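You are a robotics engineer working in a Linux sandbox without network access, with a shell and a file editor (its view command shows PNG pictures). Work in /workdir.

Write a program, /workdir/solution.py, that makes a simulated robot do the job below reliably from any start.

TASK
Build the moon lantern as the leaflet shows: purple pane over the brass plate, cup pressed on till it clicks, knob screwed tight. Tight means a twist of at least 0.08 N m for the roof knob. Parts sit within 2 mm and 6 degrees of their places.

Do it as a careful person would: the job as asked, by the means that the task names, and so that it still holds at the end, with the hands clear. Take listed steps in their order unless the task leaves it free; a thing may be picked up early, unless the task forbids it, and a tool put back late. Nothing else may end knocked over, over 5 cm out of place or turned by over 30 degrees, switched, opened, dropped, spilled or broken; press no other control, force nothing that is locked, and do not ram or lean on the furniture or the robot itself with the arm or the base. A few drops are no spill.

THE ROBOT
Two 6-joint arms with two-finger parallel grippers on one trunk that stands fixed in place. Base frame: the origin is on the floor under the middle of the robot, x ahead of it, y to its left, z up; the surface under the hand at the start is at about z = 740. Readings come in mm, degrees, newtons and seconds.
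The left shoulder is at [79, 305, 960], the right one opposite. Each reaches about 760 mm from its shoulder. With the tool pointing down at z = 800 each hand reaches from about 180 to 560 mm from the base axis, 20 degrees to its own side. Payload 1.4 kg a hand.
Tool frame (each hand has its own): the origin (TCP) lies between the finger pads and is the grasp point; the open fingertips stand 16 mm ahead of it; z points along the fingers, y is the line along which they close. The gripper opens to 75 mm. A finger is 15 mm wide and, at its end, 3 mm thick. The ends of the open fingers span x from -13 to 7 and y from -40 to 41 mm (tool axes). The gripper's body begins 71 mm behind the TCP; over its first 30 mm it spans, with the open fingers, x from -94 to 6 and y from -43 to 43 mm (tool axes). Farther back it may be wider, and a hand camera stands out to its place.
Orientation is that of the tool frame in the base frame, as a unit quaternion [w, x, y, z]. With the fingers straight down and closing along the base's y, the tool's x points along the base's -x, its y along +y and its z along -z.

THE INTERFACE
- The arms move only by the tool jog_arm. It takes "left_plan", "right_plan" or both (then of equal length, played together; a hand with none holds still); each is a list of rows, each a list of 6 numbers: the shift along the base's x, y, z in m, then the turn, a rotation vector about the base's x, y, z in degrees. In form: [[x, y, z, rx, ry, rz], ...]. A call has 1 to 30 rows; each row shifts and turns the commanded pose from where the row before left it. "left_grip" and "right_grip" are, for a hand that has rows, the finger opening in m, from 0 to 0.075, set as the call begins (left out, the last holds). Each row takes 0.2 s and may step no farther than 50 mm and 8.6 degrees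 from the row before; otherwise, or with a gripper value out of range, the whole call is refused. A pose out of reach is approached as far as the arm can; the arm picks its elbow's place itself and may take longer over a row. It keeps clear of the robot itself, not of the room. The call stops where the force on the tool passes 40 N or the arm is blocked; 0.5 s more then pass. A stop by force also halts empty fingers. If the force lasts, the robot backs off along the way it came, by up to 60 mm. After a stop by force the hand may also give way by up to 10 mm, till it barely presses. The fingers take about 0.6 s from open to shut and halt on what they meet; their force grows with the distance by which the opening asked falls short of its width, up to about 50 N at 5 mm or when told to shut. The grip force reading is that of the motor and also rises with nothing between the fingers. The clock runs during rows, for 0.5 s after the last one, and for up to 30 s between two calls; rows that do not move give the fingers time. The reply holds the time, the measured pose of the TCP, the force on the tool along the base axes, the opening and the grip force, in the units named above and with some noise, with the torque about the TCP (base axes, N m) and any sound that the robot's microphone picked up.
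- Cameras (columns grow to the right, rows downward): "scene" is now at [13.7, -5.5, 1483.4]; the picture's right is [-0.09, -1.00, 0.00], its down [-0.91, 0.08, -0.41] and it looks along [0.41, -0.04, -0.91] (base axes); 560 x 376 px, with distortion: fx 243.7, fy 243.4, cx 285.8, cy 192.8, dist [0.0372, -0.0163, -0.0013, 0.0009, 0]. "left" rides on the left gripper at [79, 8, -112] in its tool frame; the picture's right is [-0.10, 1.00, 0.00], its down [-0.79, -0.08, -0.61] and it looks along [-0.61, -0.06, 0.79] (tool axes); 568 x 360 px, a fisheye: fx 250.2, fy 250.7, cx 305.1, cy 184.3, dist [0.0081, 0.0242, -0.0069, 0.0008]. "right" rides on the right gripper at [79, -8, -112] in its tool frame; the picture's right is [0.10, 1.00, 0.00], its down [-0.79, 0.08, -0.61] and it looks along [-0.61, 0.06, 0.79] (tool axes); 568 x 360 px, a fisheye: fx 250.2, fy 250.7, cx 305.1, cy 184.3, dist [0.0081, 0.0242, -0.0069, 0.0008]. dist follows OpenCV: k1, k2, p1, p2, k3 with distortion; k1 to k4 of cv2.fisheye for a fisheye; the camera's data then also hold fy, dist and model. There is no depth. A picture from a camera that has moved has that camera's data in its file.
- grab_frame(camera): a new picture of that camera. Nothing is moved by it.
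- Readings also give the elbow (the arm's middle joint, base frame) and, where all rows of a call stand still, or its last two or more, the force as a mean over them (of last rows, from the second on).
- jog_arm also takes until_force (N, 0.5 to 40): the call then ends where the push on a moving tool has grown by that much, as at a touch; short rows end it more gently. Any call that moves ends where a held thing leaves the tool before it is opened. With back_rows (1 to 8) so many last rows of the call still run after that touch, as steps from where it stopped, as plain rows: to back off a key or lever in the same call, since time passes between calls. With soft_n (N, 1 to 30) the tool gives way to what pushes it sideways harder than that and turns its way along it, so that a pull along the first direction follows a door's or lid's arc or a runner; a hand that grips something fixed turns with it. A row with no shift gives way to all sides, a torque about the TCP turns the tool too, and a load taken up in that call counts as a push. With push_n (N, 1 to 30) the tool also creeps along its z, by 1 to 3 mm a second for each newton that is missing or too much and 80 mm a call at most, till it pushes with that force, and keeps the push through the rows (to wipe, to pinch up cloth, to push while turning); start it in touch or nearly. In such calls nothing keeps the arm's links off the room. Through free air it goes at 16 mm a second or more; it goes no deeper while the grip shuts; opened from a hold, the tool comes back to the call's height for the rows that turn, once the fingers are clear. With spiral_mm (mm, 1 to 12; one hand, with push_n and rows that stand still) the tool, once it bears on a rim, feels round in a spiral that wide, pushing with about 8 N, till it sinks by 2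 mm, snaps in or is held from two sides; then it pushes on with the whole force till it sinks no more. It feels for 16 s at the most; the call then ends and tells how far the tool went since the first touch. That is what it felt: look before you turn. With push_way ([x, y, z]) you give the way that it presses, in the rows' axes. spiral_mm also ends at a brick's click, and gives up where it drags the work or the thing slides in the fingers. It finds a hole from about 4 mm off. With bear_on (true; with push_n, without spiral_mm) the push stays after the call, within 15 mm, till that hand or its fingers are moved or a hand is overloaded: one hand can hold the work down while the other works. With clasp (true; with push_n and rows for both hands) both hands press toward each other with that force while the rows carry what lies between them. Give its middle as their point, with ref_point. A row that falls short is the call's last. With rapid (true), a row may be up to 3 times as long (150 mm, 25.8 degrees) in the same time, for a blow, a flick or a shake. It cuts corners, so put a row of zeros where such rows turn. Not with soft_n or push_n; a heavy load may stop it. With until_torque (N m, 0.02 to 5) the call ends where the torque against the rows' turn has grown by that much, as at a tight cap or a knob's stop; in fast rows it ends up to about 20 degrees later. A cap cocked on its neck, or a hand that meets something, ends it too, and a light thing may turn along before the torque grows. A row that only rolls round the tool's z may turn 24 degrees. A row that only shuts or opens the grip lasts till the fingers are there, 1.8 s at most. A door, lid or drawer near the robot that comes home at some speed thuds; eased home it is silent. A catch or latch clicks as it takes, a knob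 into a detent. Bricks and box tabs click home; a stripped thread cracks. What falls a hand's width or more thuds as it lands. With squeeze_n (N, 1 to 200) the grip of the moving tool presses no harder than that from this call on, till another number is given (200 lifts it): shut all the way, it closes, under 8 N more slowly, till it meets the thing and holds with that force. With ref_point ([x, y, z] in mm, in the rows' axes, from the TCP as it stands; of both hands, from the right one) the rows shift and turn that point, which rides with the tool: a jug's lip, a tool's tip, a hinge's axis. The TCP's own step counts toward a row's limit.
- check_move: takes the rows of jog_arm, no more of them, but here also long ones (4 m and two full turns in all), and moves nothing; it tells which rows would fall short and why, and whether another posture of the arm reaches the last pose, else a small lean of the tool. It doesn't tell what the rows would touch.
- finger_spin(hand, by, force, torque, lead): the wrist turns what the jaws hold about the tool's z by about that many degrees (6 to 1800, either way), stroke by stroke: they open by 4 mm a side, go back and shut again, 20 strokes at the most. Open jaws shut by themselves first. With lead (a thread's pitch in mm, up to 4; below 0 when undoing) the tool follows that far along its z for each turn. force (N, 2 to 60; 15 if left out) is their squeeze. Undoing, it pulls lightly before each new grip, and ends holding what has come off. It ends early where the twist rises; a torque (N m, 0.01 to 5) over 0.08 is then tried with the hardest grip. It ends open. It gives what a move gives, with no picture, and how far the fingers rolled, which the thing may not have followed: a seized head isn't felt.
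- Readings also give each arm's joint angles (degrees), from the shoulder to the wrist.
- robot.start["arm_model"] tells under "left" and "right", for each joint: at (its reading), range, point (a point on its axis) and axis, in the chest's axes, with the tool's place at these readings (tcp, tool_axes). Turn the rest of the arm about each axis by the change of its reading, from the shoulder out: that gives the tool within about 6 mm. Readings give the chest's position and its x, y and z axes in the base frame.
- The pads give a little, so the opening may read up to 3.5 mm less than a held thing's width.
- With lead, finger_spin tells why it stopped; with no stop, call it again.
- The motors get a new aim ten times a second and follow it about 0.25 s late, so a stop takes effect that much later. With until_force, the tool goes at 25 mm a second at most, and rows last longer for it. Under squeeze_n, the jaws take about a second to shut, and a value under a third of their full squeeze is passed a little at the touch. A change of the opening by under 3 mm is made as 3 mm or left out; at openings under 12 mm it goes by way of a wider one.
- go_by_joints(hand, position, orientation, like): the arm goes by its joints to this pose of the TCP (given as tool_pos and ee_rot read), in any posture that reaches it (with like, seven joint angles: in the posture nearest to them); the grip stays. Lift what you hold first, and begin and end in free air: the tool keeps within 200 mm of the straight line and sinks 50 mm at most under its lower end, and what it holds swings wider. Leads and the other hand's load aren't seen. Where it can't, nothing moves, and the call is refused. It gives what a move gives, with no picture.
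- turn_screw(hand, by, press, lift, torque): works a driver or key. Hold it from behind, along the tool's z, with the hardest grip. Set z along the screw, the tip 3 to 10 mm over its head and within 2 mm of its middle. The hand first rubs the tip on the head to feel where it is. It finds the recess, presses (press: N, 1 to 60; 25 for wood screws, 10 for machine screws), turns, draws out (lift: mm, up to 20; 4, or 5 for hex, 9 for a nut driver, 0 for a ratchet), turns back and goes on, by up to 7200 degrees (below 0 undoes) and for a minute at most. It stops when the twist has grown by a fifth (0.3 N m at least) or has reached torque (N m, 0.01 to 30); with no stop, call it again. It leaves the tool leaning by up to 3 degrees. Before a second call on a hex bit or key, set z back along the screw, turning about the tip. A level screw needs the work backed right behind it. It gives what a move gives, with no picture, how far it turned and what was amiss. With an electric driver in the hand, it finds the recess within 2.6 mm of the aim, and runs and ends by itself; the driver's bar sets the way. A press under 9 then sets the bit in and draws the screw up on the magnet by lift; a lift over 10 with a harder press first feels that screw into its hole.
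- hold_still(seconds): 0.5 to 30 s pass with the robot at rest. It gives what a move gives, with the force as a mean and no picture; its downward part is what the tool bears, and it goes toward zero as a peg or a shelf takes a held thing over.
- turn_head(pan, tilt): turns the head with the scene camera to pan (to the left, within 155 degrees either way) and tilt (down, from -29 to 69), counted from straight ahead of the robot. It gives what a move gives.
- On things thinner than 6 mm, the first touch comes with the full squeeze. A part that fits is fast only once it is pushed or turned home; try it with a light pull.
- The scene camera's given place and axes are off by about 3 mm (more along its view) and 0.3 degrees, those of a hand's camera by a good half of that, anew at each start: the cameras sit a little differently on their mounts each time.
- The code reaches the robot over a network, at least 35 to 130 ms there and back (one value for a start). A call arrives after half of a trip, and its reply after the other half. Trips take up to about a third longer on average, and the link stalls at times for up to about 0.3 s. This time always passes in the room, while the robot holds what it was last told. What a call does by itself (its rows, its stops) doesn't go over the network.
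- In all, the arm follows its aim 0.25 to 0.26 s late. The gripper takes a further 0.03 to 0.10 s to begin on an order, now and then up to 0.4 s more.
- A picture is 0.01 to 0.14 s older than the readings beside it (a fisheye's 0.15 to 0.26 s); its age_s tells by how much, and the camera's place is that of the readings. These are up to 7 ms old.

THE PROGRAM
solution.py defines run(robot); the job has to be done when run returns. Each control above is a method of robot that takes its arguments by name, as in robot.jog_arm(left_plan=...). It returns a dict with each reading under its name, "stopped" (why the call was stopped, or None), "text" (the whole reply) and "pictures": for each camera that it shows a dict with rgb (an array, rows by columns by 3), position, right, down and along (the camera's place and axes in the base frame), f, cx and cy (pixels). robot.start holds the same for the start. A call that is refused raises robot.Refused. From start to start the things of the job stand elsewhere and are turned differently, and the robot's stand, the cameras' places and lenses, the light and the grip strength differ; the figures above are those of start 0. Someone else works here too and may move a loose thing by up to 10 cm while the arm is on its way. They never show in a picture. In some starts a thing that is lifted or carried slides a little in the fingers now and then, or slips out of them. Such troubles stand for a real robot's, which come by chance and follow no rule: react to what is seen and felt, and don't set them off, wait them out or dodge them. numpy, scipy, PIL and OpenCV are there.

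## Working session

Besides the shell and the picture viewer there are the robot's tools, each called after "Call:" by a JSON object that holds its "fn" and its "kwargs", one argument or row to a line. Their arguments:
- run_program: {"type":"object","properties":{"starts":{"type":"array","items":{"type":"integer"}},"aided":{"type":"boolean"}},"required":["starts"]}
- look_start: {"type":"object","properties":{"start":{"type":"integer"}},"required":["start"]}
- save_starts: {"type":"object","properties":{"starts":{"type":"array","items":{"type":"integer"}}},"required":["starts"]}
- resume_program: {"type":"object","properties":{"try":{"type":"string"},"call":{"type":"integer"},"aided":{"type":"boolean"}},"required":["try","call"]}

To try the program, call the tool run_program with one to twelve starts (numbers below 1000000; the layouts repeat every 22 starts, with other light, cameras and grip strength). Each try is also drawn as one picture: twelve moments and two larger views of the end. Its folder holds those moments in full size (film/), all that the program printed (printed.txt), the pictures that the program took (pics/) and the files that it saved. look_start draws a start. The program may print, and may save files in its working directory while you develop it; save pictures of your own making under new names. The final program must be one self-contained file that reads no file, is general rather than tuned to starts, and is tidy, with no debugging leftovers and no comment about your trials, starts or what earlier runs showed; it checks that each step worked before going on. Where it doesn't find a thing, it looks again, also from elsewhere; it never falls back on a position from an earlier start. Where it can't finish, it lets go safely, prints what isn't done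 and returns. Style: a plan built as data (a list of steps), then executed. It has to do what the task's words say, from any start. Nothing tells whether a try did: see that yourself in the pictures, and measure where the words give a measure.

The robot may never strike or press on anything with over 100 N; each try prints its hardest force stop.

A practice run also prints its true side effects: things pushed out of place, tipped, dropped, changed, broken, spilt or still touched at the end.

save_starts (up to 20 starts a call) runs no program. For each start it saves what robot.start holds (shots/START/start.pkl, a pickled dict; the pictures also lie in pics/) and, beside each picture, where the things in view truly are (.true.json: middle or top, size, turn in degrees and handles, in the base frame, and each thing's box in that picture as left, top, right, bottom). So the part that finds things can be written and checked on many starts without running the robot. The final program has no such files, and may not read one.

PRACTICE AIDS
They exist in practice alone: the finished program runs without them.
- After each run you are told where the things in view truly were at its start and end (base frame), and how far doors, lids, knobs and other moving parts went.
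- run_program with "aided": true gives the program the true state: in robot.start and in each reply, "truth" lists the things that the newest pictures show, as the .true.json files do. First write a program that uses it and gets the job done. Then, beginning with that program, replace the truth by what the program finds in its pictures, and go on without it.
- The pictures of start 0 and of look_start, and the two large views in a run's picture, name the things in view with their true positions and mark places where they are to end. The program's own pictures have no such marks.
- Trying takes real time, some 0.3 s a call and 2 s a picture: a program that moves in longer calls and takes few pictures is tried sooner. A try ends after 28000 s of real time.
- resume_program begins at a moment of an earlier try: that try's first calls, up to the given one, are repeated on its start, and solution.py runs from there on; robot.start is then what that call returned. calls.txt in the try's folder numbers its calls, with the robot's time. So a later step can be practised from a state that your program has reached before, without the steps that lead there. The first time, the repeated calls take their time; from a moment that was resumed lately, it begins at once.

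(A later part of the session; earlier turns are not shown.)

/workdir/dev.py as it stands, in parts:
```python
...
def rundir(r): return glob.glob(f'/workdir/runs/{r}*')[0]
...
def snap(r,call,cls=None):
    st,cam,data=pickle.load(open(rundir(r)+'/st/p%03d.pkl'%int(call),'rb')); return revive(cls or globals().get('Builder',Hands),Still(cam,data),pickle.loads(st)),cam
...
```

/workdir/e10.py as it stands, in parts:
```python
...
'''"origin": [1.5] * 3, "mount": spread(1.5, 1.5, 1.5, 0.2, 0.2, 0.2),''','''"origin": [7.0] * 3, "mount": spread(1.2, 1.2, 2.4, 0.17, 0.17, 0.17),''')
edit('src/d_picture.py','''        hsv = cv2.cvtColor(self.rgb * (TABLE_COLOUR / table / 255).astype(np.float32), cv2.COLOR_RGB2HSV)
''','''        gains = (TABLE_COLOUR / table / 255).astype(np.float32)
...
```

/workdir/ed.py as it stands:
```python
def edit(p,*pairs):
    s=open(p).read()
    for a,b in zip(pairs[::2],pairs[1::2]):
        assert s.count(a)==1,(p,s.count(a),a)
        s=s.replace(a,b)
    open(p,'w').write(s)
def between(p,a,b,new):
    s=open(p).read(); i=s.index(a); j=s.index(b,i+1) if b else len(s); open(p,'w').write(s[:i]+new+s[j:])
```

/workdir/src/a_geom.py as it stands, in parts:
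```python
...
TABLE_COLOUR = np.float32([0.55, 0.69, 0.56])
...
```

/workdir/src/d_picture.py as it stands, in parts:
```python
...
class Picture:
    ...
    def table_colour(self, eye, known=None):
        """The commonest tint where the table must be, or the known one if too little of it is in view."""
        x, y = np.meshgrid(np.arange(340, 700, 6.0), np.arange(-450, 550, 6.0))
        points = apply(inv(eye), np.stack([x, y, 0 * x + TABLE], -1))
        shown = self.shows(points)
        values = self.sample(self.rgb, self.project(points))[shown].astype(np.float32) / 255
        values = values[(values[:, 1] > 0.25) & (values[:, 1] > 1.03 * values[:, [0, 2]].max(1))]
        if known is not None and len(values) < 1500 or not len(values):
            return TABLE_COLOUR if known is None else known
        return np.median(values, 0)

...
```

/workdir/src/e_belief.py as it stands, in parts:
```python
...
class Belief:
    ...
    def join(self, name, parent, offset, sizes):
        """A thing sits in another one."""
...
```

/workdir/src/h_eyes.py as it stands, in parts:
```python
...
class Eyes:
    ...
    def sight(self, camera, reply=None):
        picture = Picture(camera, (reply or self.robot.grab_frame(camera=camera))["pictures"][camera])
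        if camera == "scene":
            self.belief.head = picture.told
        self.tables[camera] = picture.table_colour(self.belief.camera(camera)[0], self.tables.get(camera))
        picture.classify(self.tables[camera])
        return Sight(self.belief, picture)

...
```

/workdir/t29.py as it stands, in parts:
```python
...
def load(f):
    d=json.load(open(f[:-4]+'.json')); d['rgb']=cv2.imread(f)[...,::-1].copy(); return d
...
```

```bash
cd /workdir; for s in 37 41 42; do echo == $s; grep -v "    line\|     dip\|travel\|  at \|pick \|  width\|   down\|sink\|PLAN" runs/031_start$s/notes.txt | grep -v "   press" | cut -c1-150 | sed -e 's/==== MARK/##/; s/ cpu [0-9]*//' | awk '/after/{next} {print}' | head -70 | tr '\n' '|' | sed -e 's/  */ /g'; echo; done
```

```text
== 37
[13] low: pane rack 0.60(0.4)|[13] ## survey parts|[15] low: pane rack 0.60(0.5)|[17] low: pane rack 0.49(0.5) base 0.50(0.3)|[19] low: pane rack 0.48(0.5) base 0.55(0.2)|[21] low: pane rack 0.45(0.4)|[24] low: pane rack 0.51(0.5) base 0.56(0.4)|[33] >> jog_arm ['heard: snap']|[37] ## mount cup|[37] SITE 35.05 22.78 [330.0,-130.0,740.0] -6.14|[48] low: pane rack 0.47(0.2)|[55] low: pane rack 0.46(0.2)|[55] ## site base|[64] low: crown 0.60(0.5)|[67] low: post rack 0.62(0.4)|[69] low: cup 0.60(0.5) candle 0.56(0.8)|[71] low: cup 0.61(0.7) candle 0.58(0.6)|[75] low: candle 0.55(0.6)|[77] low: cup 0.60(0.8) candle 0.56(0.6)|[84] ## mount candle|[97] low: cup 0.57(0.8)|[99] low: cup 0.48(0.6)|[102] low: cup 0.54(0.7)|[104] low: cup 0.48(0.7)|[112] low: cup 0.57(0.8)|[112] ## raise_post post|[124] low: base 0.60(0.4)|[126] low: base 0.56(0.4)|[130] low: base 0.53(0.4)|[136] ## raise_post post|[142] low: crown 0.61(1.0)|[149] low: cup 0.56(0.7)|[151] BLOCKED|[154] low: cup 0.56(0.7)|[156] BLOCKED|[159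] low: cup 0.56(0.7)|[162] low: cup 0.53(0.7)|[169] low: cup 0.62(0.8)|[169] ## raise_post post|[186] SHIFTED knob 0.43 0.86|[186] low: cup 0.45(0.8)|[188] low: cup 0.42(0.8)|[196] low: base 0.61(0.5) cup 0.38(0.8)|[196] ## raise_post post|[207] low: post 2 0.52(0.7) cup 0.44(0.8)|[209] low: post 2 0.54(0.9) base 0.60(0.3) cup 0.46(0.8)|[222] low: base 0.56(0.6) cup 0.50(0.7)|[222] ## mount purple|[234] low: cup 0.35(0.2)|[236] low: post 1 0.60(0.3) cup 0.24(0.3)|[241] low: cup 0.33(0.3)|[243] low: cup 0.29(0.3)|[254] low: base 0.60(0.6) candle 0.59(0.7)|[254] ## mount orange|[266] low: cup 0.49(0.2)|[268] low: post 3 0.27(0.4) base 0.54(0.2) cup 0.39(0.2)|[270] low: cup 0.34(0.2) candle 0.62(0.7)|[283] low: post 3 0.50(0.5) base 0.50(0.5) candle 0.54(0.7)|[283] ## mount yellow|[296] low: post 4 0.41(0.6)|[298] low: post 4 0.43(0.6)|[302] low: post 4 0.42(0.6) candle 0.59(0.7)|[314] low: post 1 0.61(0.5) post 4 0.41(0.5) base 0.59(0.4) candle 0.55(0.7)|[314] ## mount teal|[317] low: base 0.42(0.3)|[319] low: base 0.36(0.2)|[321] low: base 0.37(0.2)|[324] low: base 0.37(0.2)|[338] ## mount crown|[342] low: base 0.60(0.3)|
== 41
[6] low: pane rack 0.52(0.2)|[13] ## survey parts|[33] >> jog_arm ['heard: snap']|[37] ## mount cup|[37] SITE 34.22 20.85 [330.0,-70.0,740.0] -89.78|[51] low: cup 0.62(0.8)|[58] low: pane rack 0.56(0.3)|[58] ## site base|[74] low: pane rack 0.61(0.2)|[80] low: pane rack 0.59(0.2)|[90] ## mount candle|[105] low: pane rack 0.60(0.4) cup 0.61(0.8)|[108] low: cup 0.60(0.8)|[110] low: pane rack 0.62(0.4) cup 0.59(0.8)|[112] low: pane rack 0.62(0.4) cup 0.56(0.8)|[118] low: cup 0.61(0.8)|[118] ## raise_post post|[149] ## raise_post post|[173] low: cup 0.59(0.6)|[180] low: cup 0.62(0.7)|[180] ## raise_post post|[191] low: base 0.52(0.3)|[193] low: base 0.50(0.3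)|[196] low: base 0.48(0.3)|[203] ## raise_post post|[219] low: cup 0.36(0.8)|[221] low: cup 0.45(0.8)|[224] low: cup 0.40(0.8)|[231] low: cup 0.42(0.8)|[233] low: cup 0.48(0.8)|[244] low: base 0.60(0.6) cup 0.56(0.8)|[244] ## mount purple|[258] low: cup 0.54(0.3)|[260] low: cup 0.51(0.3)|[264] low: cup 0.59(0.3)|[266] low: cup 0.55(0.3)|[279] low: post 1 0.60(0.6) base 0.55(0.5) candle 0.58(0.7)|[279] ## mount orange|[291] low: candle 0.53(0.7)|[293] low: candle 0.56(0.7)|[300] low: candle 0.57(0.7)|[311] low: base 0.53(0.5) candle 0.49(0.7)|[311] ## mount yellow|[323] low: post 2 0.54(0.5) cup 0.48(0.3)|[325] low: post 2 0.55(0.5) cup 0.58(0.3)|[339] low: post 2 0.55(0.5) post 3 0.60(0.6) candle 0.46(0.7)|[339] ## mount teal|[342] low: base 0.51(0.4)|[344] low: base 0.50(0.3)|[346] low: base 0.47(0.3)|[349] low: base 0.44(0.3)|[352] low: base 0.46(0.3)|[354] low: base 0.59(0.3)|[356] low: base 0.59(0.3)|[359] low: base 0.62(0.2)|[365] low: base 0.61(0.2) candle 0.33(0.2)|[365] ## mount crown|[396] ## mount roof|[399] inspected knob [0.5,-0.9,0.0] ['knob(422,484,754/-58/90)']|[427] ## mount knob|[427] ARC 2.5 right 12|[441] stroke 12 0.05 0.76 None base(330,-69,754/-90/0) crow(329,-69,868/0/0) roof(329,-69,899/179/0) knob(329,-68,946/12/0)|[448] stroke 12 0.04 0.04 None base(330,-69,754/-90/0) crow(330,-68,868/0/0) roof(330,-68,899/179/0) knob(330,-68,945/-96/0)|[455] stroke 12 0.03 0.12 None base(330,-69,754/-90/0) crow(330,-68,868/0/0) roof(330,-68,899/179/0) knob(330,-68,945/154/0)|[462] stroke 12 0.03 0.01 None base(330,-69,754/-90/0) crow(330,-68,868/-1/0) roof(330,-68,899/179/0) knob(330,-68,945/45/0)|[469] stroke 12 0.06 0.1 None base(330,-69,754/-90/0) crow(330,-68,868/0/0) roof(330,-68,899/179/0) knob(330,-68,944/-64/0)|[476] stroke 12 0.03 -0.06 None base(330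,-69,754/-90/0) crow(330,-68,868/-1/0) roof(330,-68,899/179/0) knob(330,-68,944/-173/0)|[483] stroke 12 0.03 0.2 None base(330,-69,754/-90/0) crow(330,-68,868/-1/0) roof(330,-68,899/179/0) knob(330,-68,944/78/0)|[490] stroke 12 0.1 -0.1 None base(330,-69,754/-90/0) crow(330,-68,868/-1/0) roof(330,-68,899/179/0) knob(330,-68,944/-31/0)|[497] stroke 12 0.02 -0.16 None base(330,-69,754/-90/0) crow(330,-68,868/0/0) roof(330,-68,899/179/0) knob(330,-68,943/-141/0)|
== 42
[13] low: post rack 0.62(0.8)|[13] ## survey parts|[25] SHIFTED knob 0.55 0.74|[27] low: post rack 0.55(0.6) roof 0.62(0.3)|[29] low: post rack 0.52(0.6)|[35] >> jog_arm ['heard: snap']|[39] ## mount cup|[39] SITE 20.9 20.26 [300.0,-50.0,740.0] -124.39|[45] low: cup 0.60(1.0)|[48] low: cup 0.55(0.8)|[57] ## site base|[65] low: post rack 0.56(0.5)|[68] low: post rack 0.57(0.5)|[85] ## mount candle|[97] low: cup 0.60(0.8)|[99] low: cup 0.61(0.8)|[106] BLOCKED|[109] low: cup 0.61(0.8)|[116] ## raise_post post|[118] low: cup 0.42(0.7)|[120] low: knob 0.53(0.5)|[122] SHIFTED knob 0.58 0.74|[122] low: base 0.54(0.3)|[125] low: base 0.62(0.4)|[128] low: cup 0.62(0.7)|[130] low: cup 0.55(0.6)|[134] low: cup 0.60(0.6)|[142] low: cup 0.58(0.8)|[142] ## raise_post post|[144] SHIFTED knob 0.5 0.66|[144] low: base 0.58(0.5) cup 0.59(0.3)|[146] low: base 0.62(0.4) cup 0.57(0.3)|[148] low: base 0.57(0.4) cup 0.44(0.2)|[151] low: base 0.60(0.4) cup 0.53(0.3)|[154] low: cup 0.44(0.6) candle 0.61(0.4)|[156] low: cup 0.45(0.6) candle 0.59(0.4)|[159] low: cup 0.49(0.6) candle 0.57(0.4)|[166] low: cup 0.46(0.7)|[166] ## raise_post post|[168] low: base 0.61(0.5) cup 0.53(0.4)|[170] low: base 0.53(0.4) cup 0.52(0.4)|[172] low: base 0.53(0.4) cup 0.51(0.4)|[175] low: base 0.56(0.4) cup 0.51(0.4)|[177] low: base 0.55(0.4) cup 0.56(0.8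)|[179] low: base 0.55(0.5) cup 0.46(0.7)|[183] low: base 0.50(0.4) cup 0.51(0.7)|[186] low: base 0.50(0.4) cup 0.50(0.7)|[188] BLOCKED|[191] low: base 0.51(0.4) cup 0.54(0.7)|[193] BLOCKED|[196] low: base 0.49(0.4) cup 0.52(0.7)|[203] low: base 0.53(0.5) cup 0.60(0.7)|[203] ## raise_post post|[219] low: cup 0.50(0.8)|[221] low: cup 0.55(0.8)|[231] low: cup 0.51(0.8)|[233] low: cup 0.62(0.8)|[245] low: cup 0.59(0.8) candle 0.59(0.7)|[245] ## mount purple|[257] low: post 4 0.42(0.5) cup 0.34(0.8) candle 0.60(0.7)|[259] low: post 4 0.46(0.3) cup 0.29(0.8) candle 0.50(0.7)|[265] low: post 4 0.47(0.3) cup 0.34(0.8) candle 0.51(0.7)|[278] low: post 4 0.48(0.4) base 0.56(0.4) cup 0.44(0.8) candle 0.50(0.7)|[278] ## mount orange|[290] low: base 0.55(0.2) candle 0.51(0.7)|[292] low: candle 0.47(0.7)|[295] low: candle 0.48(0.7)|[300] low: candle 0.43(0.7)|[311] low: base 0.45(0.5) candle 0.51(0.7)|[311] ## mount yellow|
```

View /workdir/runs/031_start41/film.png

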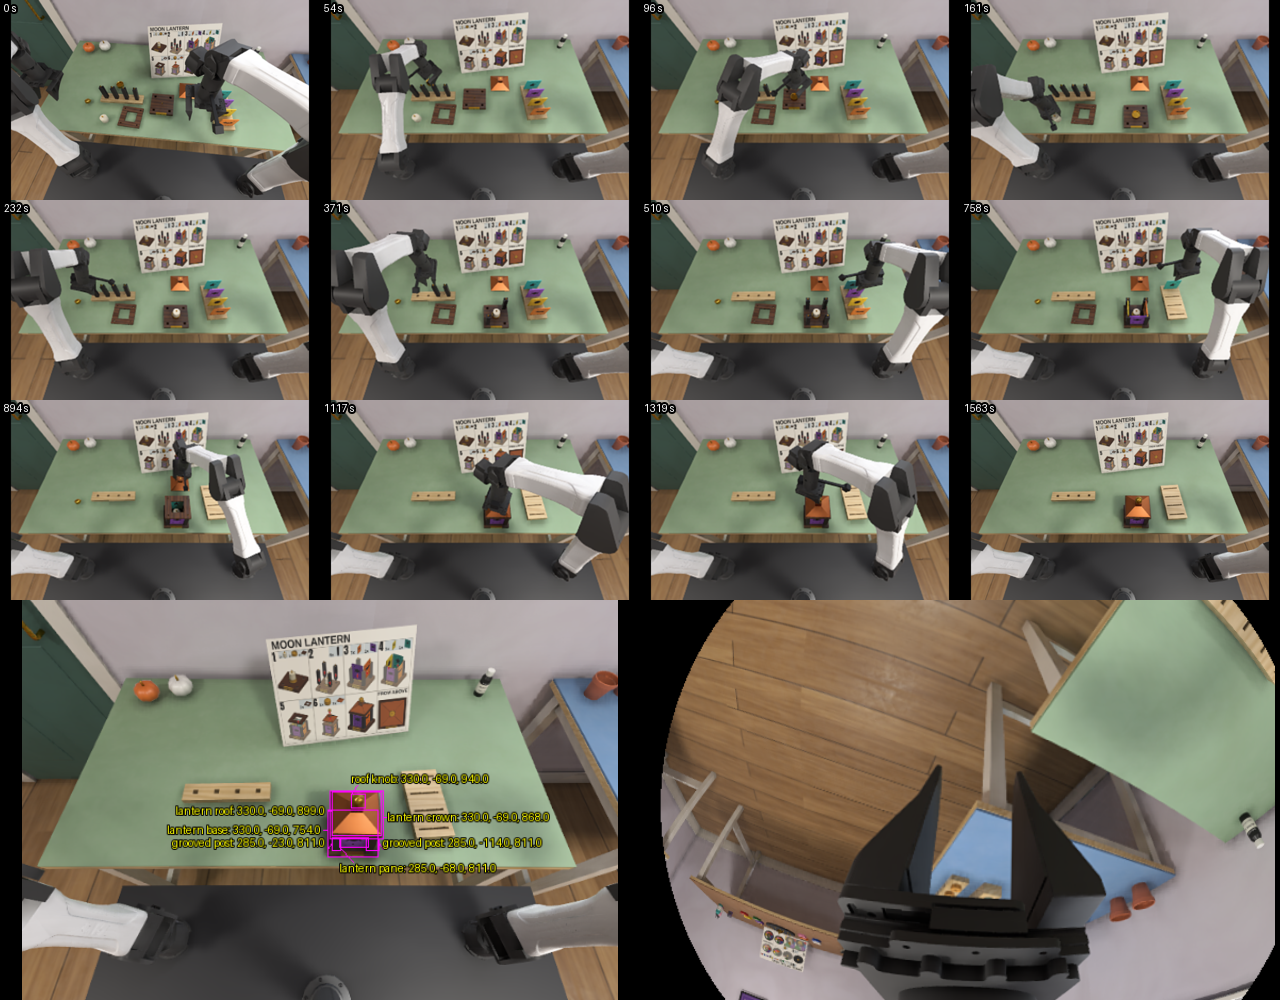

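```bash
cd /workdir && for s in 37 41 42; do echo == $s; grep "ARC\|stroke\|>>" runs/031_start$s/notes.txt | sed -e 's/base(.*roof/roof/' | cut -c1-150 | (head -3; echo ..; tail -7); done 2>/dev/null; for s in 37 41 42; do grep "ARC\|stroke\|>>" runs/031_start$s/notes.txt | sed -e 's/base(.*roof/roof/' | cut -c1-170 | tail -6; echo; done
```

```text
== 37
[33]    >> jog_arm ['heard: snap']
[398] ARC 1.36 right 22
[414]   stroke 22 0.05 0.34 None roof(326,-134,899/173/0) knob(326,-134,945/-80/0)
..
== 41
[33]    >> jog_arm ['heard: snap']
[427] ARC 2.5 right 12
[441]   stroke 12 0.05 0.76 None roof(329,-69,899/179/0) knob(329,-68,946/12/0)
..
== 42
[35]    >> jog_arm ['heard: snap']
[452] ARC 1.36 right 22
[467]   stroke 22 0.05 0.23 None roof(301,-55,899/145/0) knob(301,-55,945/-109/0)
..
[492]   stroke 22 0.07 -0.01 None roof(324,-133,899/173/0) knob(324,-133,940/45/0)
[501]   stroke 22 0.12 0.06 None roof(324,-132,899/173/0) knob(324,-131,940/-164/1)
[504]    >> jog_arm ['stopped in row 6 (right hand): the torque grew by the amount asked; the commanded pose is now the measured one']
[507]   stroke 4 -0.06 0.31 stopped in row 6 (right hand): the torque grew by the amount asked; the commanded pose is now the measured one roof(325,-133,899/173/0) knob(3
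[509]    >> jog_arm ['stopped in row 14 (right hand): the torque grew by the amount asked; the commanded pose is now the measured one']
[512]   stroke 4 -0.04 0.03 stopped in row 14 (right hand): the torque grew by the amount asked; the commanded pose is now the measured one roof(325,-135,899/173/0) knob(

[575]   stroke 5 0.03 0.14 None roof(330,-68,899/179/0) knob(330,-68,940/173/0)
[581]   stroke 4 0.08 -0.13 None roof(330,-68,899/179/0) knob(330,-68,940/145/0)
[584]    >> jog_arm ['stopped in row 21 (right hand): the torque grew by the amount asked; the commanded pose is now the measured one']
[587]   stroke 4 0.0 0.27 stopped in row 21 (right hand): the torque grew by the amount asked; the commanded pose is now the measured one roof(329,-68,899/178/0) knob(329
[590]    >> jog_arm ['stopped in row 8 (right hand): the torque grew by the amount asked; the commanded pose is now the measured one']
[593]   stroke 4 -0.02 -0.12 stopped in row 8 (right hand): the torque grew by the amount asked; the commanded pose is now the measured one roof(330,-68,899/178/0) knob(3

[550]   stroke 22 0.04 -0.01 None roof(299,-53,899/144/1) knob(299,-52,941/169/1)
[553]    >> jog_arm ['stopped in row 11 (right hand): the torque grew by the amount asked; the commanded pose is now the measured one']
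[556]   stroke 4 0.01 0.62 stopped in row 11 (right hand): the torque grew by the amount asked; the commanded pose is now the measured one roof(300,-55,899/144/1) knob(29
[562]   stroke 4 0.01 -0.21 None roof(300,-55,899/145/0) knob(300,-55,940/128/0)
[565]    >> jog_arm ['stopped in row 18 (right hand): the torque grew by the amount asked; the commanded pose is now the measured one']
[568]   stroke 4 -0.03 0.24 stopped in row 18 (right hand): the torque grew by the amount asked; the commanded pose is now the measured one roof(299,-55,899/143/0) knob(2
```

```bash
cd /workdir && tail -n +1 runs/031_start33/notes.txt | sed -n '/mount candle/,$p' | head -12 | cut -c1-160; echo; sed -n '/mount orange/,$p' runs/031_start36/notes.txt | grep -v "    line" | head -30 | cut -c1-200
```

```text
[90] ==== MARK mount candle cpu 23
[90] PLAN post 1 1.85 left 10.0
[90] TROUBLE the left hand cannot reach [542. 394. 902.] 
[92] travel left [130.0,560.0,1000.0] 1 0
[95]      low: cup 0.52(0.8)
[95] RECOVER {'pane rack': np.float64(0.75), 'post rack': np.float64(0.87), 'roof': np.float64(0.95), 'base': np.float64(0.81), 'crown': np.float64(0.98), 'knob
[95] PLAN post 1 1.84 left 10.0
[95] TROUBLE the left hand cannot reach [542. 394. 902.] 
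[97]      low: cup 0.50(0.8)
[97] RECOVER {'pane rack': np.float64(0.74), 'post rack': np.float64(0.85), 'roof': np.float64(0.95), 'base': np.float64(0.81), 'crown': np.float64(0.98), 'knob
[97] PLAN post 1 1.84 left 10.0
[97] TROUBLE the left hand cannot reach [541. 394. 902.] 

[328] ==== MARK mount orange cpu 63
[328] PLAN yellow 1.46 right 10.0
[328] travel right [434.0,-288.0,884.0] 2 0
[330] pick yellow [2.3,-2.7,-2.4]
[332]      low: pane rack 0.26(0.8) yellow 0.35(0.8) post 4 0.38(0.2)
[332] TROUBLE the yellow is not where it was 
[334] travel right [130.0,-560.0,1000.0] 1 0
[337]      low: orange 0.37(0.3) post 3 0.45(0.8) cup 0.55(0.8)
[337] RECOVER {'pane rack': np.float64(0.69), 'post rack': np.float64(0.85), 'roof': np.float64(0.92), 'base': np.float64(0.71), 'crown': np.float64(0.91), 'knob': np.float64(0.91)}
[337] PLAN yellow 1.46 right 10.0
[337] travel right [431.0,-285.0,884.0] 1 0
[339] pick yellow [-4.0,5.8,4.6]
[344]   at [1.3,2.2,0.4]
[345]   at [0.4,0.0,-0.1]
[346]      low: pane rack 0.29(0.8) yellow 0.34(0.8) post 4 0.52(0.2)
[346] TROUBLE the yellow is not where it was 
[348] travel right [130.0,-560.0,1000.0] 1 0
[351]      low: orange 0.37(0.3) post 3 0.44(0.9) cup 0.56(0.8)
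[351] RECOVER {'pane rack': np.float64(0.77), 'post rack': np.float64(0.85), 'roof': np.float64(0.94), 'base': np.float64(0.68), 'crown': np.float64(0.92), 'knob': np.float64(0.91)}
[351] PLAN yellow 1.46 right 10.0
[351] travel right [430.0,-285.0,884.0] 1 0
[353] pick yellow [-1.6,8.0,4.1]
[357]      low: pane rack 0.28(0.8) yellow 0.35(0.8) post 4 0.38(0.3)
[357] TROUBLE the yellow is not where it was 
[359] travel right [130.0,-560.0,1000.0] 1 0
[362]      low: orange 0.37(0.3) post 3 0.44(1.0) cup 0.55(0.8)
[362] RECOVER {'pane rack': np.float64(0.78), 'post rack': np.float64(0.86), 'roof': np.float64(0.91), 'base': np.float64(0.74), 'crown': np.float64(0.94), 'knob': np.float64(0.92)}
[362] PLAN yellow 1.46 right 10.0
[362] travel right [430.0,-286.0,884.0] 1 0
[364] pick yellow [-0.8,8.1,3.3]
```

```bash
cd /workdir && cat show.py dev.py | head -70; python show.py 031_start36 1.1 330 332 r346 346 && echo ok
```

```text
# show.py run scale call[:x0,y0,x1,y1] ...   (refits from the saved state; call prefixed with r = raw)
from dev import *
sc=float(sys.argv[2]); ims=[]
for a in sys.argv[3:]:
    run=sys.argv[1]
    if '/' in a: run,a=a.split('/')
    c,_,box=a.partition(':'); h,cam=snap(run,c.lstrip('r'))
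    if c[0]=='r': im=cv2.resize((255*(h.eyes.sight(cam).picture.rgb/255.)**.75).astype(np.uint8),None,fx=sc,fy=sc,interpolation=cv2.INTER_CUBIC)
    else: S=h.eyes.look(cam,420 if cam!='scene' else 1e4); im=overlay(S,s=sc,matches=S.matches)
    x0,y0,x1,y1=(int(float(v)*sc) for v in (box.split(',') if box else (0,0,560,360))); im=np.ascontiguousarray(im[y0:y1,x0:x1]); cv2.putText(im,a.split(':')[0],(3,15),0,.6,(0,255,0),2); ims.append(im)
H,W=max(i.shape[0] for i in ims),max(i.shape[1] for i in ims); ims=[np.pad(i,((0,H-i.shape[0]),(0,W-i.shape[1]),(0,0))) for i in ims]
n=max(1,min(len(ims),1600//W))
while len(ims)%n: ims.append(ims[0]*0)
save('a',np.vstack([np.hstack(ims[i:i+n]) for i in range(0,len(ims),n)]))
import glob,pickle,sys,time,io,contextlib,json
for f in sorted(glob.glob('/workdir/src/*.py')): exec(compile(open(f).read(),f,'exec'))
_l0,_s0=Eyes.look,Eyes.sight
exec(open('/workdir/devhead.py').read()); Eyes.look,Eyes.sight=_l0,_s0
def note(*a): print(*[np.round(x,1).tolist() if isinstance(x,np.ndarray) else round(x,2) if isinstance(x,float) else x for x in a])
np.set_printoptions(precision=2,suppress=True,linewidth=220)
def save(n,im): cv2.imwrite('/workdir/v/'+n+'.png',np.ascontiguousarray(im[...,::-1]))
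def rundir(r): return glob.glob(f'/workdir/runs/{r}*')[0]
def true_poses(truth):
    out={}; posts=[]; panes=[]
    for t in truth:
        n=t['name']; x,y,z=t['centre']; Y=turn(z=t['yaw'])
        if n=='roof knob': out['knob']=shift(x,y,z)@Y@turn(y=t['tilt'])@shift(z=-17.5)
        elif n=='grooved post': posts.append(shift(x,y,z-49)@Y)
        elif n=='lantern pane': panes.append(shift(x,y,z)@Y@turn(x=1)@shift(z=-49))
        elif n.split()[0] in('lantern','battery','candle','pane','post'): out[{'lantern base':'base','battery candle':'candle','lantern crown':'crown','lantern roof':'roof','candle cup':'cup','pane holder':'pane rack','post holder':'post rack'}[n]]=shift(x,y,t['foot_top_z'][0])@Y
    if len(posts)==4: out.update({f'post {i+1}':p for i,p in enumerate(posts)})
    if len(panes)==4: out.update(zip(('purple','orange','teal','yellow'),panes))
    return out
def q2R(q): return Rotation.from_quat([q[1],q[2],q[3],q[0]]).as_matrix()
def overlay(sight,names=None,s=2,matches={}):
    p=sight.picture; b=sight.belief; im=cv2.resize((255*(p.rgb/255.)**.75).astype(np.uint8),None,fx=s,fy=s,interpolation=cv2.INTER_CUBIC); back=inv(b.camera(p.camera)[0])
    for n,o in sight.outlines(names or list(b.local)).items():
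        u=(p.project(apply(back@b.pose(n),o.points))+.5)*s-.5
        for q,r in zip(u,o.rim): cv2.circle(im,tuple(np.round(q*16).astype(int)),10,(255,0,255) if r else (0,255,255),-1,cv2.LINE_AA,4)
        if n in matches: cv2.putText(im,'%.2f'%matches[n],tuple(u[u[:,1].argmin()].astype(int)),0,.5,(255,255,0) if matches[n]>.6 else (255,0,0),1,cv2.LINE_AA)
    return im
class Still:
    def __init__(s,cam,data): s.r={'pictures':{cam:data}}
    def grab_frame(s,camera): return s.r
def snap(r,call,cls=None):
    st,cam,data=pickle.load(open(rundir(r)+'/st/p%03d.pkl'%int(call),'rb')); return revive(cls or globals().get('Builder',Hands),Still(cam,data),pickle.loads(st)),cam
def marked(r,call): return revive(globals().get('Builder',Hands),None,pickle.load(open(rundir(r)+'/st/m%03d.pkl'%int(call),'rb')))
def upgrade(b):
    # old snapshot -> present state layout
    n=Belief(b.arms)
    if n.block==b.block: return
    old=np.concatenate([np.arange(len(b.x))[s] for k,s in b.block.items() if k in n.block]); new=np.concatenate([np.arange(len(n.x))[n.block[k]] for k in b.block if k in n.block])
    n.x[new]=b.x[old]; n.cov[np.ix_(new,new)]=b.cov[np.ix_(old,old)]; b.x,b.cov,b.block,b.sizes=n.x,n.cov,n.block,n.sizes
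_rv=revive
def revive(*a):
    h=_rv(*a); upgrade(h.belief); return h
ok
```

View /workdir/v/a.png

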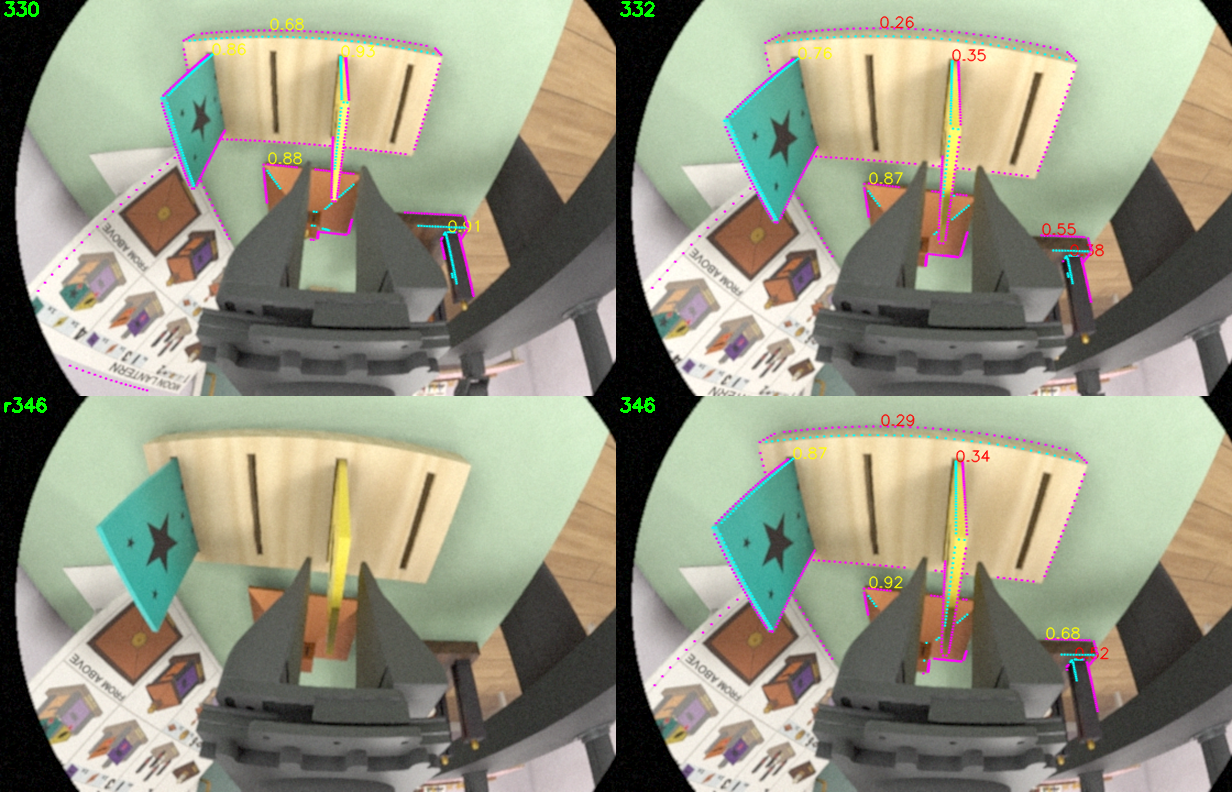

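```bash
cd /workdir && cat > t31.py <<'E'
from dev import *
run=sys.argv[1]
out=[]
for f in sorted(glob.glob(rundir(run)+'/st/p*.pkl')):
    c=int(f[-7:-4]); h,cam=snap(run,c)
    if cam!=sys.argv[2]: continue
    s=h.eyes.sight(cam); out.append('%d:%s'%(c,','.join('%d'%(100*v) for v in h.eyes.tables[cam])))
print(' '.join(out))
E
python t31.py 031_start36 right; python t31.py 031_start36 left
```

```text
11:57,65,52 13:56,63,51 265:41,51,40 267:27,40,34 269:47,58,48 272:26,29,26 274:52,60,47 276:56,64,50 282:58,66,52 284:57,65,51 286:58,66,52 299:52,60,47 301:48,56,45 303:42,58,46 306:35,58,47 309:52,61,49 311:48,56,43 313:50,58,45 317:51,60,47 328:56,64,51 330:44,55,43 332:27,52,41 339:47,56,44 341:48,56,44 343:44,54,44 346:32,54,43 353:41,54,43 355:42,54,42 357:27,52,41 364:45,58,46 366:37,52,41 368:36,53,42 370:26,53,42
6:56,65,51 8:58,66,52 16:53,62,49 18:47,55,43 20:51,60,47 23:51,59,47 26:55,63,50 28:56,65,50 30:56,65,50 40:56,65,50 44:56,65,50 53:56,65,50 63:56,65,50 65:55,63,50 67:55,63,50 69:55,63,50 72:55,63,50 74:57,66,52 81:57,66,51 83:60,69,56 85:54,62,50 90:58,66,54 93:62,71,58 95:56,65,52 97:58,67,53 101:58,67,53 107:63,73,58 109:59,68,54 115:59,68,54 121:60,69,55 125:60,69,55 130:59,69,55 134:60,69,55 141:57,65,52 143:57,65,52 148:62,72,58 151:60,69,55 160:57,65,52 163:58,66,52 165:50,58,45 169:56,65,51 172:58,67,53 175:56,65,52 177:59,68,55 179:63,72,59 185:60,69,57 187:61,71,56 189:58,67,53 191:56,65,52 193:60,69,55 196:59,68,54 198:63,73,58 200:58,67,54 206:60,69,55 213:61,71,57 215:57,66,52 217:60,68,54 219:64,73,59 222:61,70,56 224:66,76,61 226:60,69,55 229:65,74,60 235:69,80,64 237:61,70,57 239:61,71,57 242:60,68,55 245:63,73,59 247:63,73,59 249:63,73,59 254:63,73,59 262:59,68,54
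```

```bash
cd /workdir && python - <<'E'
from ed import *
edit('src/d_picture.py','''        values = values[(values[:, 1] > 0.25) & (values[:, 1] > 1.03 * values[:, [0, 2]].max(1))]
        if known is not None and len(values) < 1500 or not len(values):
            return TABLE_COLOUR if known is None else known
        return np.median(values, 0)''','''        usual = TABLE_COLOUR if known is None else known
        ratios = np.log((values + 0.01) / usual)
        alike = np.abs(ratios - ratios[:, 1:2]).max(1) < (0.22 if known is None else 0.09)
        values = values[alike & (ratios[:, 1] > -0.45) & (values[:, 1] > 1.03 * values[:, [0, 2]].max(1))]
        return np.median(values, 0) if len(values) > (50 if known is None else 1500) else usual''')
E
python show.py 031_start37 1.4 r319:100,0,480,270 319:100,0,480,270 r268:100,0,480,270 268:100,0,480,270 031_start42/r259:100,0,480,270 031_start42/259:100,0,480,270 && echo ok
```

```text
ok
```

View /workdir/v/a.png

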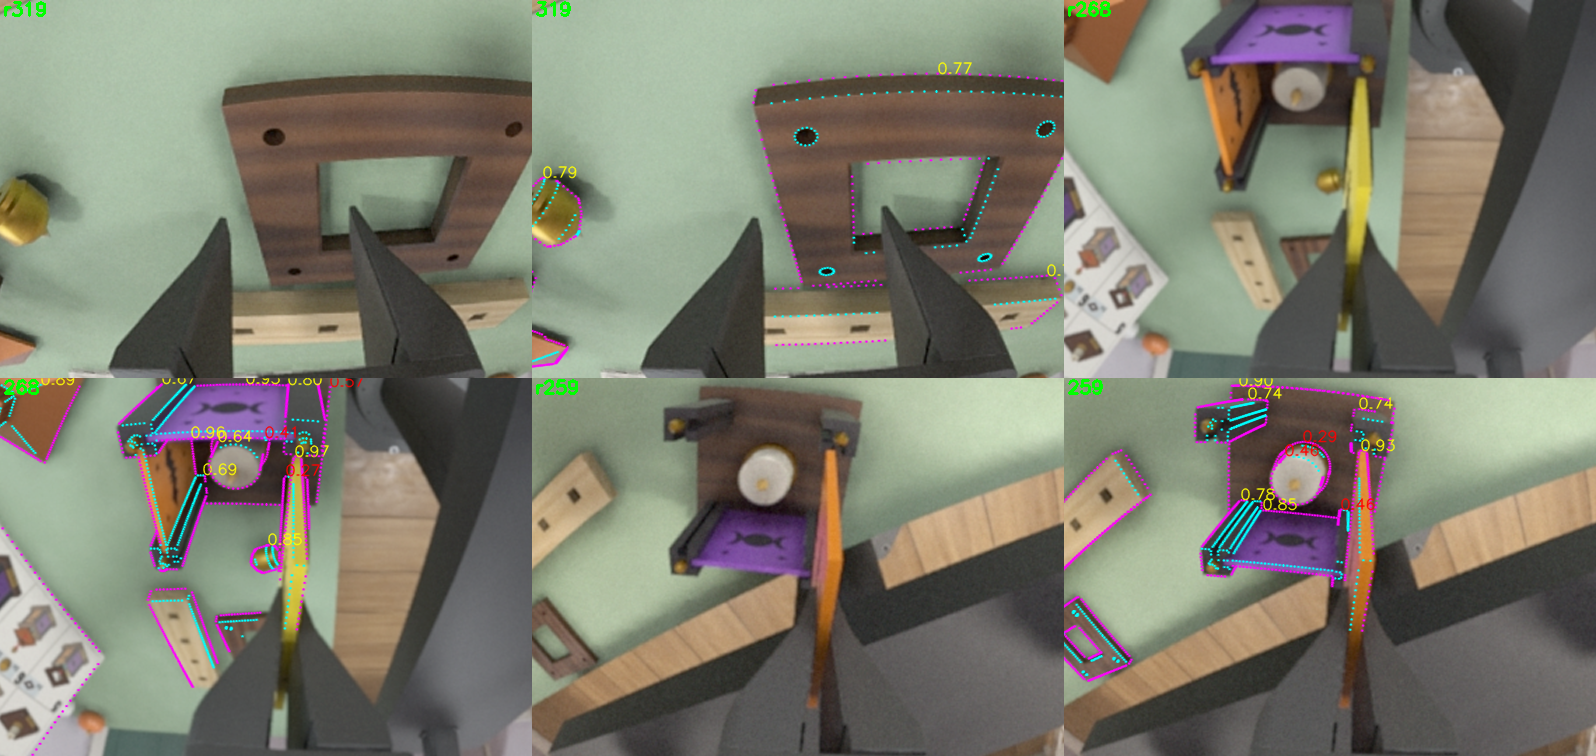

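```bash
cd /workdir && sed -n '/mount candle/,$p' runs/031_start38/notes.txt | grep -v "    line\|low:\|travel" | sed -e 's/np.float64//g' | cut -c1-170 | awk 'NR<=48 || /TROUBLE|RECOVER|PLAN|NUDGE|slid/' | head -70
```

```text
[92] ==== MARK mount candle cpu 26
[92] PLAN post 1 2.05 left 20.0
[94] pick post 1 [1.4,3.9,2.4]
[99]   at [-1.1,-0.1,-0.5]
[101]   width 19.4
[114]      dip [[-1.2,0.9]] [-0.9]
[115]      dip [[1.4,2.1]] [-5.6]
[116]    press 4 [-0.9,0.2,0.9,-0.7,0.9,0.2] base(402,-50,754/-86/0) post(356,-8,811/-86/2)
[117]    press 4 [-1.2,0.7,0.7,-0.7,0.8,0.3] base(402,-50,754/-86/0) post(356,-8,811/-86/2)
[118]    press 8 [-1.4,0.4,0.6,-0.6,1.0,0.2] base(402,-50,754/-86/0) post(356,-9,811/-86/2)
[122]    after base(402,-50,754/-86/0)
[122] ==== MARK raise_post post cpu 32
[122] PLAN post 4 inf None None
[122] NUDGE post rack 1.69 [37.2,-7.8,0.0,0.0,0.0,-11.9]
[124] pick post 2 [-1.2,5.5,3.3]
[129]   at [-0.5,-2.5,-2.0]
[130]   at [0.2,-0.7,-0.9]
[132]   width 19.4
[144]   slid [2.0,8.0,-0.1,-0.0,-0.0,7.9]
[144] PLAN post 4 5.79 right 50.0
[148] pick post 4 [3.3,5.0,3.1]
[153]   at [1.1,-0.9,0.7]
[155]   width 19.4
[163]      dip [[0.2,-0.4]] [-1.1]
[164]      dip [[0.3,-0.7]] [-1.2]
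[164]    BLOCKED
[168]      dip [[1.2,0.3]] [-1.4]
[169]      dip [[1.2,0.3]] [-1.4]
[169]    BLOCKED
[178]      dip [[-0.4,-0.7]] [-1.2]
[179]      dip [[-0.6,-0.7]] [-1.4]
[179]    BLOCKED
[183]      dip [[0.4,-0.4]] [-1.3]
[184]      dip [[0.1,-0.5]] [-1.5]
[184]    BLOCKED
[188]      dip [[0.7,1.1]] [-1.2]
[189]      dip [[0.8,0.9]] [-1.2]
[189]    BLOCKED
[195]      dip [[0.3,-0.3]] [-1.2]
[196]      dip [[0.3,-0.3]] [-1.4]
[196]    BLOCKED
[200]      dip [[-0.1,0.1]] [-1.5]
[201]      dip [[-0.1,0.0]] [-1.6]
[201]    BLOCKED
[208]      dip [[0.7,-0.7]] [-1.6]
[209]      dip [[0.8,-0.7]] [-1.8]
[209]    BLOCKED
[213]      dip [[0.3,-0.5]] [-1.4]
[234] TROUBLE the post 4 does not go in 
[238] RECOVER {'pane rack': (0.9), 'post rack': (0.91), 'roof': (0.87), 'base': (0.77), 'crown': (0.96), 'knob': (0.96)}
[253] PLAN post 2 inf None None
[253] NUDGE post rack 5.7 [-28.4,-16.6,-0.0,0.0,0.0,3.8]
[274]   slid [7.1,1.5,-0.0,-0.0,-0.0,-2.7]
[274] PLAN post 2 inf None None
[274] NUDGE post rack 0.0 [-0.0,-0.0,0.0,-0.0,0.0,-0.0]
[274] TROUBLE the post 2 is out of reach 
[279] RECOVER {'pane rack': (0.76), 'post rack': (0.92), 'roof': (0.81), 'base': (0.73), 'crown': (0.95), 'knob': (0.95)}
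[279] PLAN post 2 inf None None
[279] NUDGE post rack 0.0 [0.0,-0.0,-0.0,0.0,-0.0,0.0]
[279] TROUBLE the post 2 is out of reach 
[281] RECOVER {'pane rack': (0.76), 'post rack': (0.92), 'roof': (0.81), 'base': (0.73), 'crown': (0.96), 'knob': (0.95)}
[281] PLAN post 2 inf None None
[281] NUDGE post rack 0.0 [-0.0,0.0,-0.0,0.0,0.0,0.0]
[281] TROUBLE the post 2 is out of reach 
[283] RECOVER {'pane rack': (0.76), 'post rack': (0.92), 'roof': (0.82), 'base': (0.73), 'crown': (0.96), 'knob': (0.96)}
[283] PLAN post 2 inf None None
[283] NUDGE post rack 0.0 [-0.0,-0.0,0.0,-0.0,-0.0,0.0]
[283] TROUBLE the post 2 is out of reach 
```

```bash
cd /workdir && cat lg.py; sed -n '/^\[155\]/,/^\[170\]/p' runs/031_start38/notes.txt | cut -c1-140 | head -24; sed -n '/^\[238\]/,/^\[253\]/p' runs/031_start38/notes.txt | cut -c1-170; python - <<'E'
import pickle
L=pickle.load(open('runs/031_start38/log.pkl','rb'))
for c,n,kw,r in L:
    if c in (160,162,163,164,168,169,200,201,244,246,248,250):
        print(c,n,[ (t['centre'],t['yaw'],t['tilt']) for t in r.get('truth',[]) if t['name'] in('grooved post','lantern base') and t['centre'][1]<-30], r['right_joint angles'], r['right_contact_force'])
E
```

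```text
# lg.py run from to hand words.. : readings and truth
from dev import *
L=pickle.load(open(rundir(sys.argv[1])+'/log.pkl','rb')); hd={'l':'left','r':'right'}[sys.argv[4]]
for c,n,kw,r in L[int(sys.argv[2])-1:int(sys.argv[3])]:
    T=[t for t in r.get('truth',[]) if any(w in t['name'] for w in sys.argv[5:])]
    if 'time_s' in r: p=np.array(r[hd+'_tool_pos']); T=sorted(T,key=lambda t:norm(np.array(t['centre'])-p))[:3]
    else: continue
    print(c,n[:4],len(kw.get(hd+'_plan',[])),'t',r['time_s'],p,'w',r[hd+'_width'],'F',np.round(r[hd+'_contact_force']),r['stopped'] or '',' '.join('%s(%s/%d/%d)'%(t['name'].split()[-1][:4],','.join('%d'%v for v in t['centre']),t['yaw'],t['tilt']) for t in T))
[155]   width 19.4
[157] travel right [453.0,-92.0,850.0] 2 0
[160]      low: cup 0.49(0.8)
[161]     line [[-0.3,-0.4]] [5.0]
[162]      low: cup 0.55(0.8)
[162]     line [[-0.2,-0.5]] [5.0]
[163]      dip [[0.2,-0.4]] [-1.1]
[164]      dip [[0.3,-0.7]] [-1.2]
[164]    BLOCKED
[166]     line [[-1.1,-0.1]] [3.5]
[167]      low: cup 0.53(0.8)
[167]     line [[0.3,0.2]] [3.2]
[168]      dip [[1.2,0.3]] [-1.4]
[169]      dip [[1.2,0.3]] [-1.4]
[169]    BLOCKED
[171]     line [[-1.1,1.7]] [3.4]
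[172]      low: cup 0.50(0.8)
[172]     line [[-0.7,1.6]] [3.2]
[173]     line [[-0.9,-0.9]] [5.8]
[174]     line [[0.1,-1.8]] [4.4]
[175]     line [[0.6,-1.2]] [5.0]
[176]     line [[-0.1,-0.2]] [5.0]
[177]      low: cup 0.54(0.8)
[177]     line [[-0.4,-0.7]] [5.1]
[238]      low: cup 0.57(0.8)
[238] RECOVER {'pane rack': np.float64(0.9), 'post rack': np.float64(0.91), 'roof': np.float64(0.87), 'base': np.float64(0.77), 'crown': np.float64(0.96), 'knob': np.floa
[238] travel right [368.0,-102.0,850.0] 2 0
[241]      low: cup 0.48(0.8)
[242]     line [[0.8,-1.0]] [5.0]
[243]      low: cup 0.47(0.8)
[243]     line [[0.3,-0.2]] [5.2]
[244]      dip [[0.3,0.7]] [-0.9]
[245]      dip [[1.9,1.5]] [-2.4]
[246]      dip [[4.2,1.3]] [-4.8]
[247]    press 4 [1.1,0.5,5.0,-1.0,0.6,0.3] base(402,-50,754/-86/0) post(366,-97,816/4/5)
[248]    press 4 [0.8,1.1,4.0,-0.8,0.6,0.3] base(402,-50,754/-86/0) post(365,-97,815/4/5)
[249]    press 8 [0.8,0.1,1.3,-0.5,0.4,0.3] base(402,-50,754/-86/0) post(365,-97,813/4/5)
[253]      low: cup 0.43(0.8)Traceback (most recent call last):
  File "<stdin>", line 5, in <module>
KeyError: 'right_joint angles'
```

```bash
cd /workdir && python lg.py 031_start38 161 164 r post base | cut -c1-190;  python lg.py 031_start38 200 201 r post base | cut -c1-190; python lg.py 031_start38 243 252 r post base| cut -c1-190; python show.py 031_start38 2.2 r162:170,60,410,260 162:170,60,410,260 243:170,60,410,260 r253:170,60,410,260 253:170,60,410,260
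```

```text
161 jog_ 17 t 338.3 [454.2 -88.6 836.1] w 19.4 F [-0.  1. -1.]  post(454,-90,828/94/4) base(402,-50,754/-86/0) post(354,-8,811/-86/0)
163 jog_ 8 t 341.2 [452.4 -88.8 830. ] w 19.4 F [-2. -0.  4.]  post(452,-91,823/94/4) base(402,-50,754/-86/0) post(354,-8,811/-86/0)
164 jog_ 8 t 343.3 [452.5 -88.9 829.8] w 19.4 F [-4. -0.  4.]  post(452,-91,823/94/4) base(402,-50,754/-86/0) post(354,-8,811/-86/0)
200 jog_ 8 t 430.9 [450.7 -89.  829.5] w 19.4 F [-1. -1.  3.]  post(450,-91,822/94/6) base(402,-50,754/-86/0) post(354,-8,811/-86/0)
201 jog_ 8 t 433.1 [450.8 -89.1 829.3] w 19.4 F [-7. -2.  4.]  post(450,-91,822/94/6) base(402,-50,754/-86/0) post(354,-8,811/-86/0)
244 jog_ 8 t 537.2 [365.4 -94.2 828.6] w 19.4 F [-3. -2.  3.]  post(364,-97,822/4/5) post(354,-8,811/-86/0) base(402,-50,754/-86/0)
245 jog_ 8 t 539.3 [366.  -93.8 827.1] w 19.4 F [-2. -2.  4.]  post(365,-97,821/4/5) post(354,-8,811/-86/0) base(402,-50,754/-86/0)
246 jog_ 8 t 541.5 [366.9 -94.3 824.6] w 19.4 F [-1. -2.  2.]  post(365,-97,818/4/5) post(354,-8,811/-86/0) base(402,-50,754/-86/0)
247 jog_ 5 t 543.0 [366.1 -93.7 822.5] w 19.4 F [1. 0. 4.]  post(366,-97,816/4/5) post(354,-8,811/-86/0) base(402,-50,754/-86/0)
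248 jog_ 5 t 544.7 [365.8 -93.1 821.4] w 19.4 F [ 2. -0.  5.]  post(365,-97,815/4/5) post(354,-8,811/-86/0) base(402,-50,754/-86/0)
249 jog_ 5 t 546.3 [365.3 -93.7 818.6] w 19.4 F [1. 1. 7.]  post(365,-97,813/4/5) base(402,-50,754/-86/0) post(354,-8,811/-86/0)
250 jog_ 3 t 547.4 [366.7 -94.3 820.1] w 19.4 F [ 1.  0. -0.]  post(365,-97,813/4/5) base(402,-50,754/-86/0) post(354,-8,811/-86/0)
251 jog_ 1 t 548.6 [366.5 -94.  820.2] w 32.3 F [ 2.  1. -1.]  post(361,-98,811/4/0) base(402,-50,754/-86/0) post(354,-8,811/-86/0)
252 jog_ 11 t 551.3 [321.  -94.9 869.6] w 32.3 F [ 0.  0. -1.]  post(361,-98,811/4/0) post(354,-8,811/-86/0) base(402,-50,754/-86/0)
```

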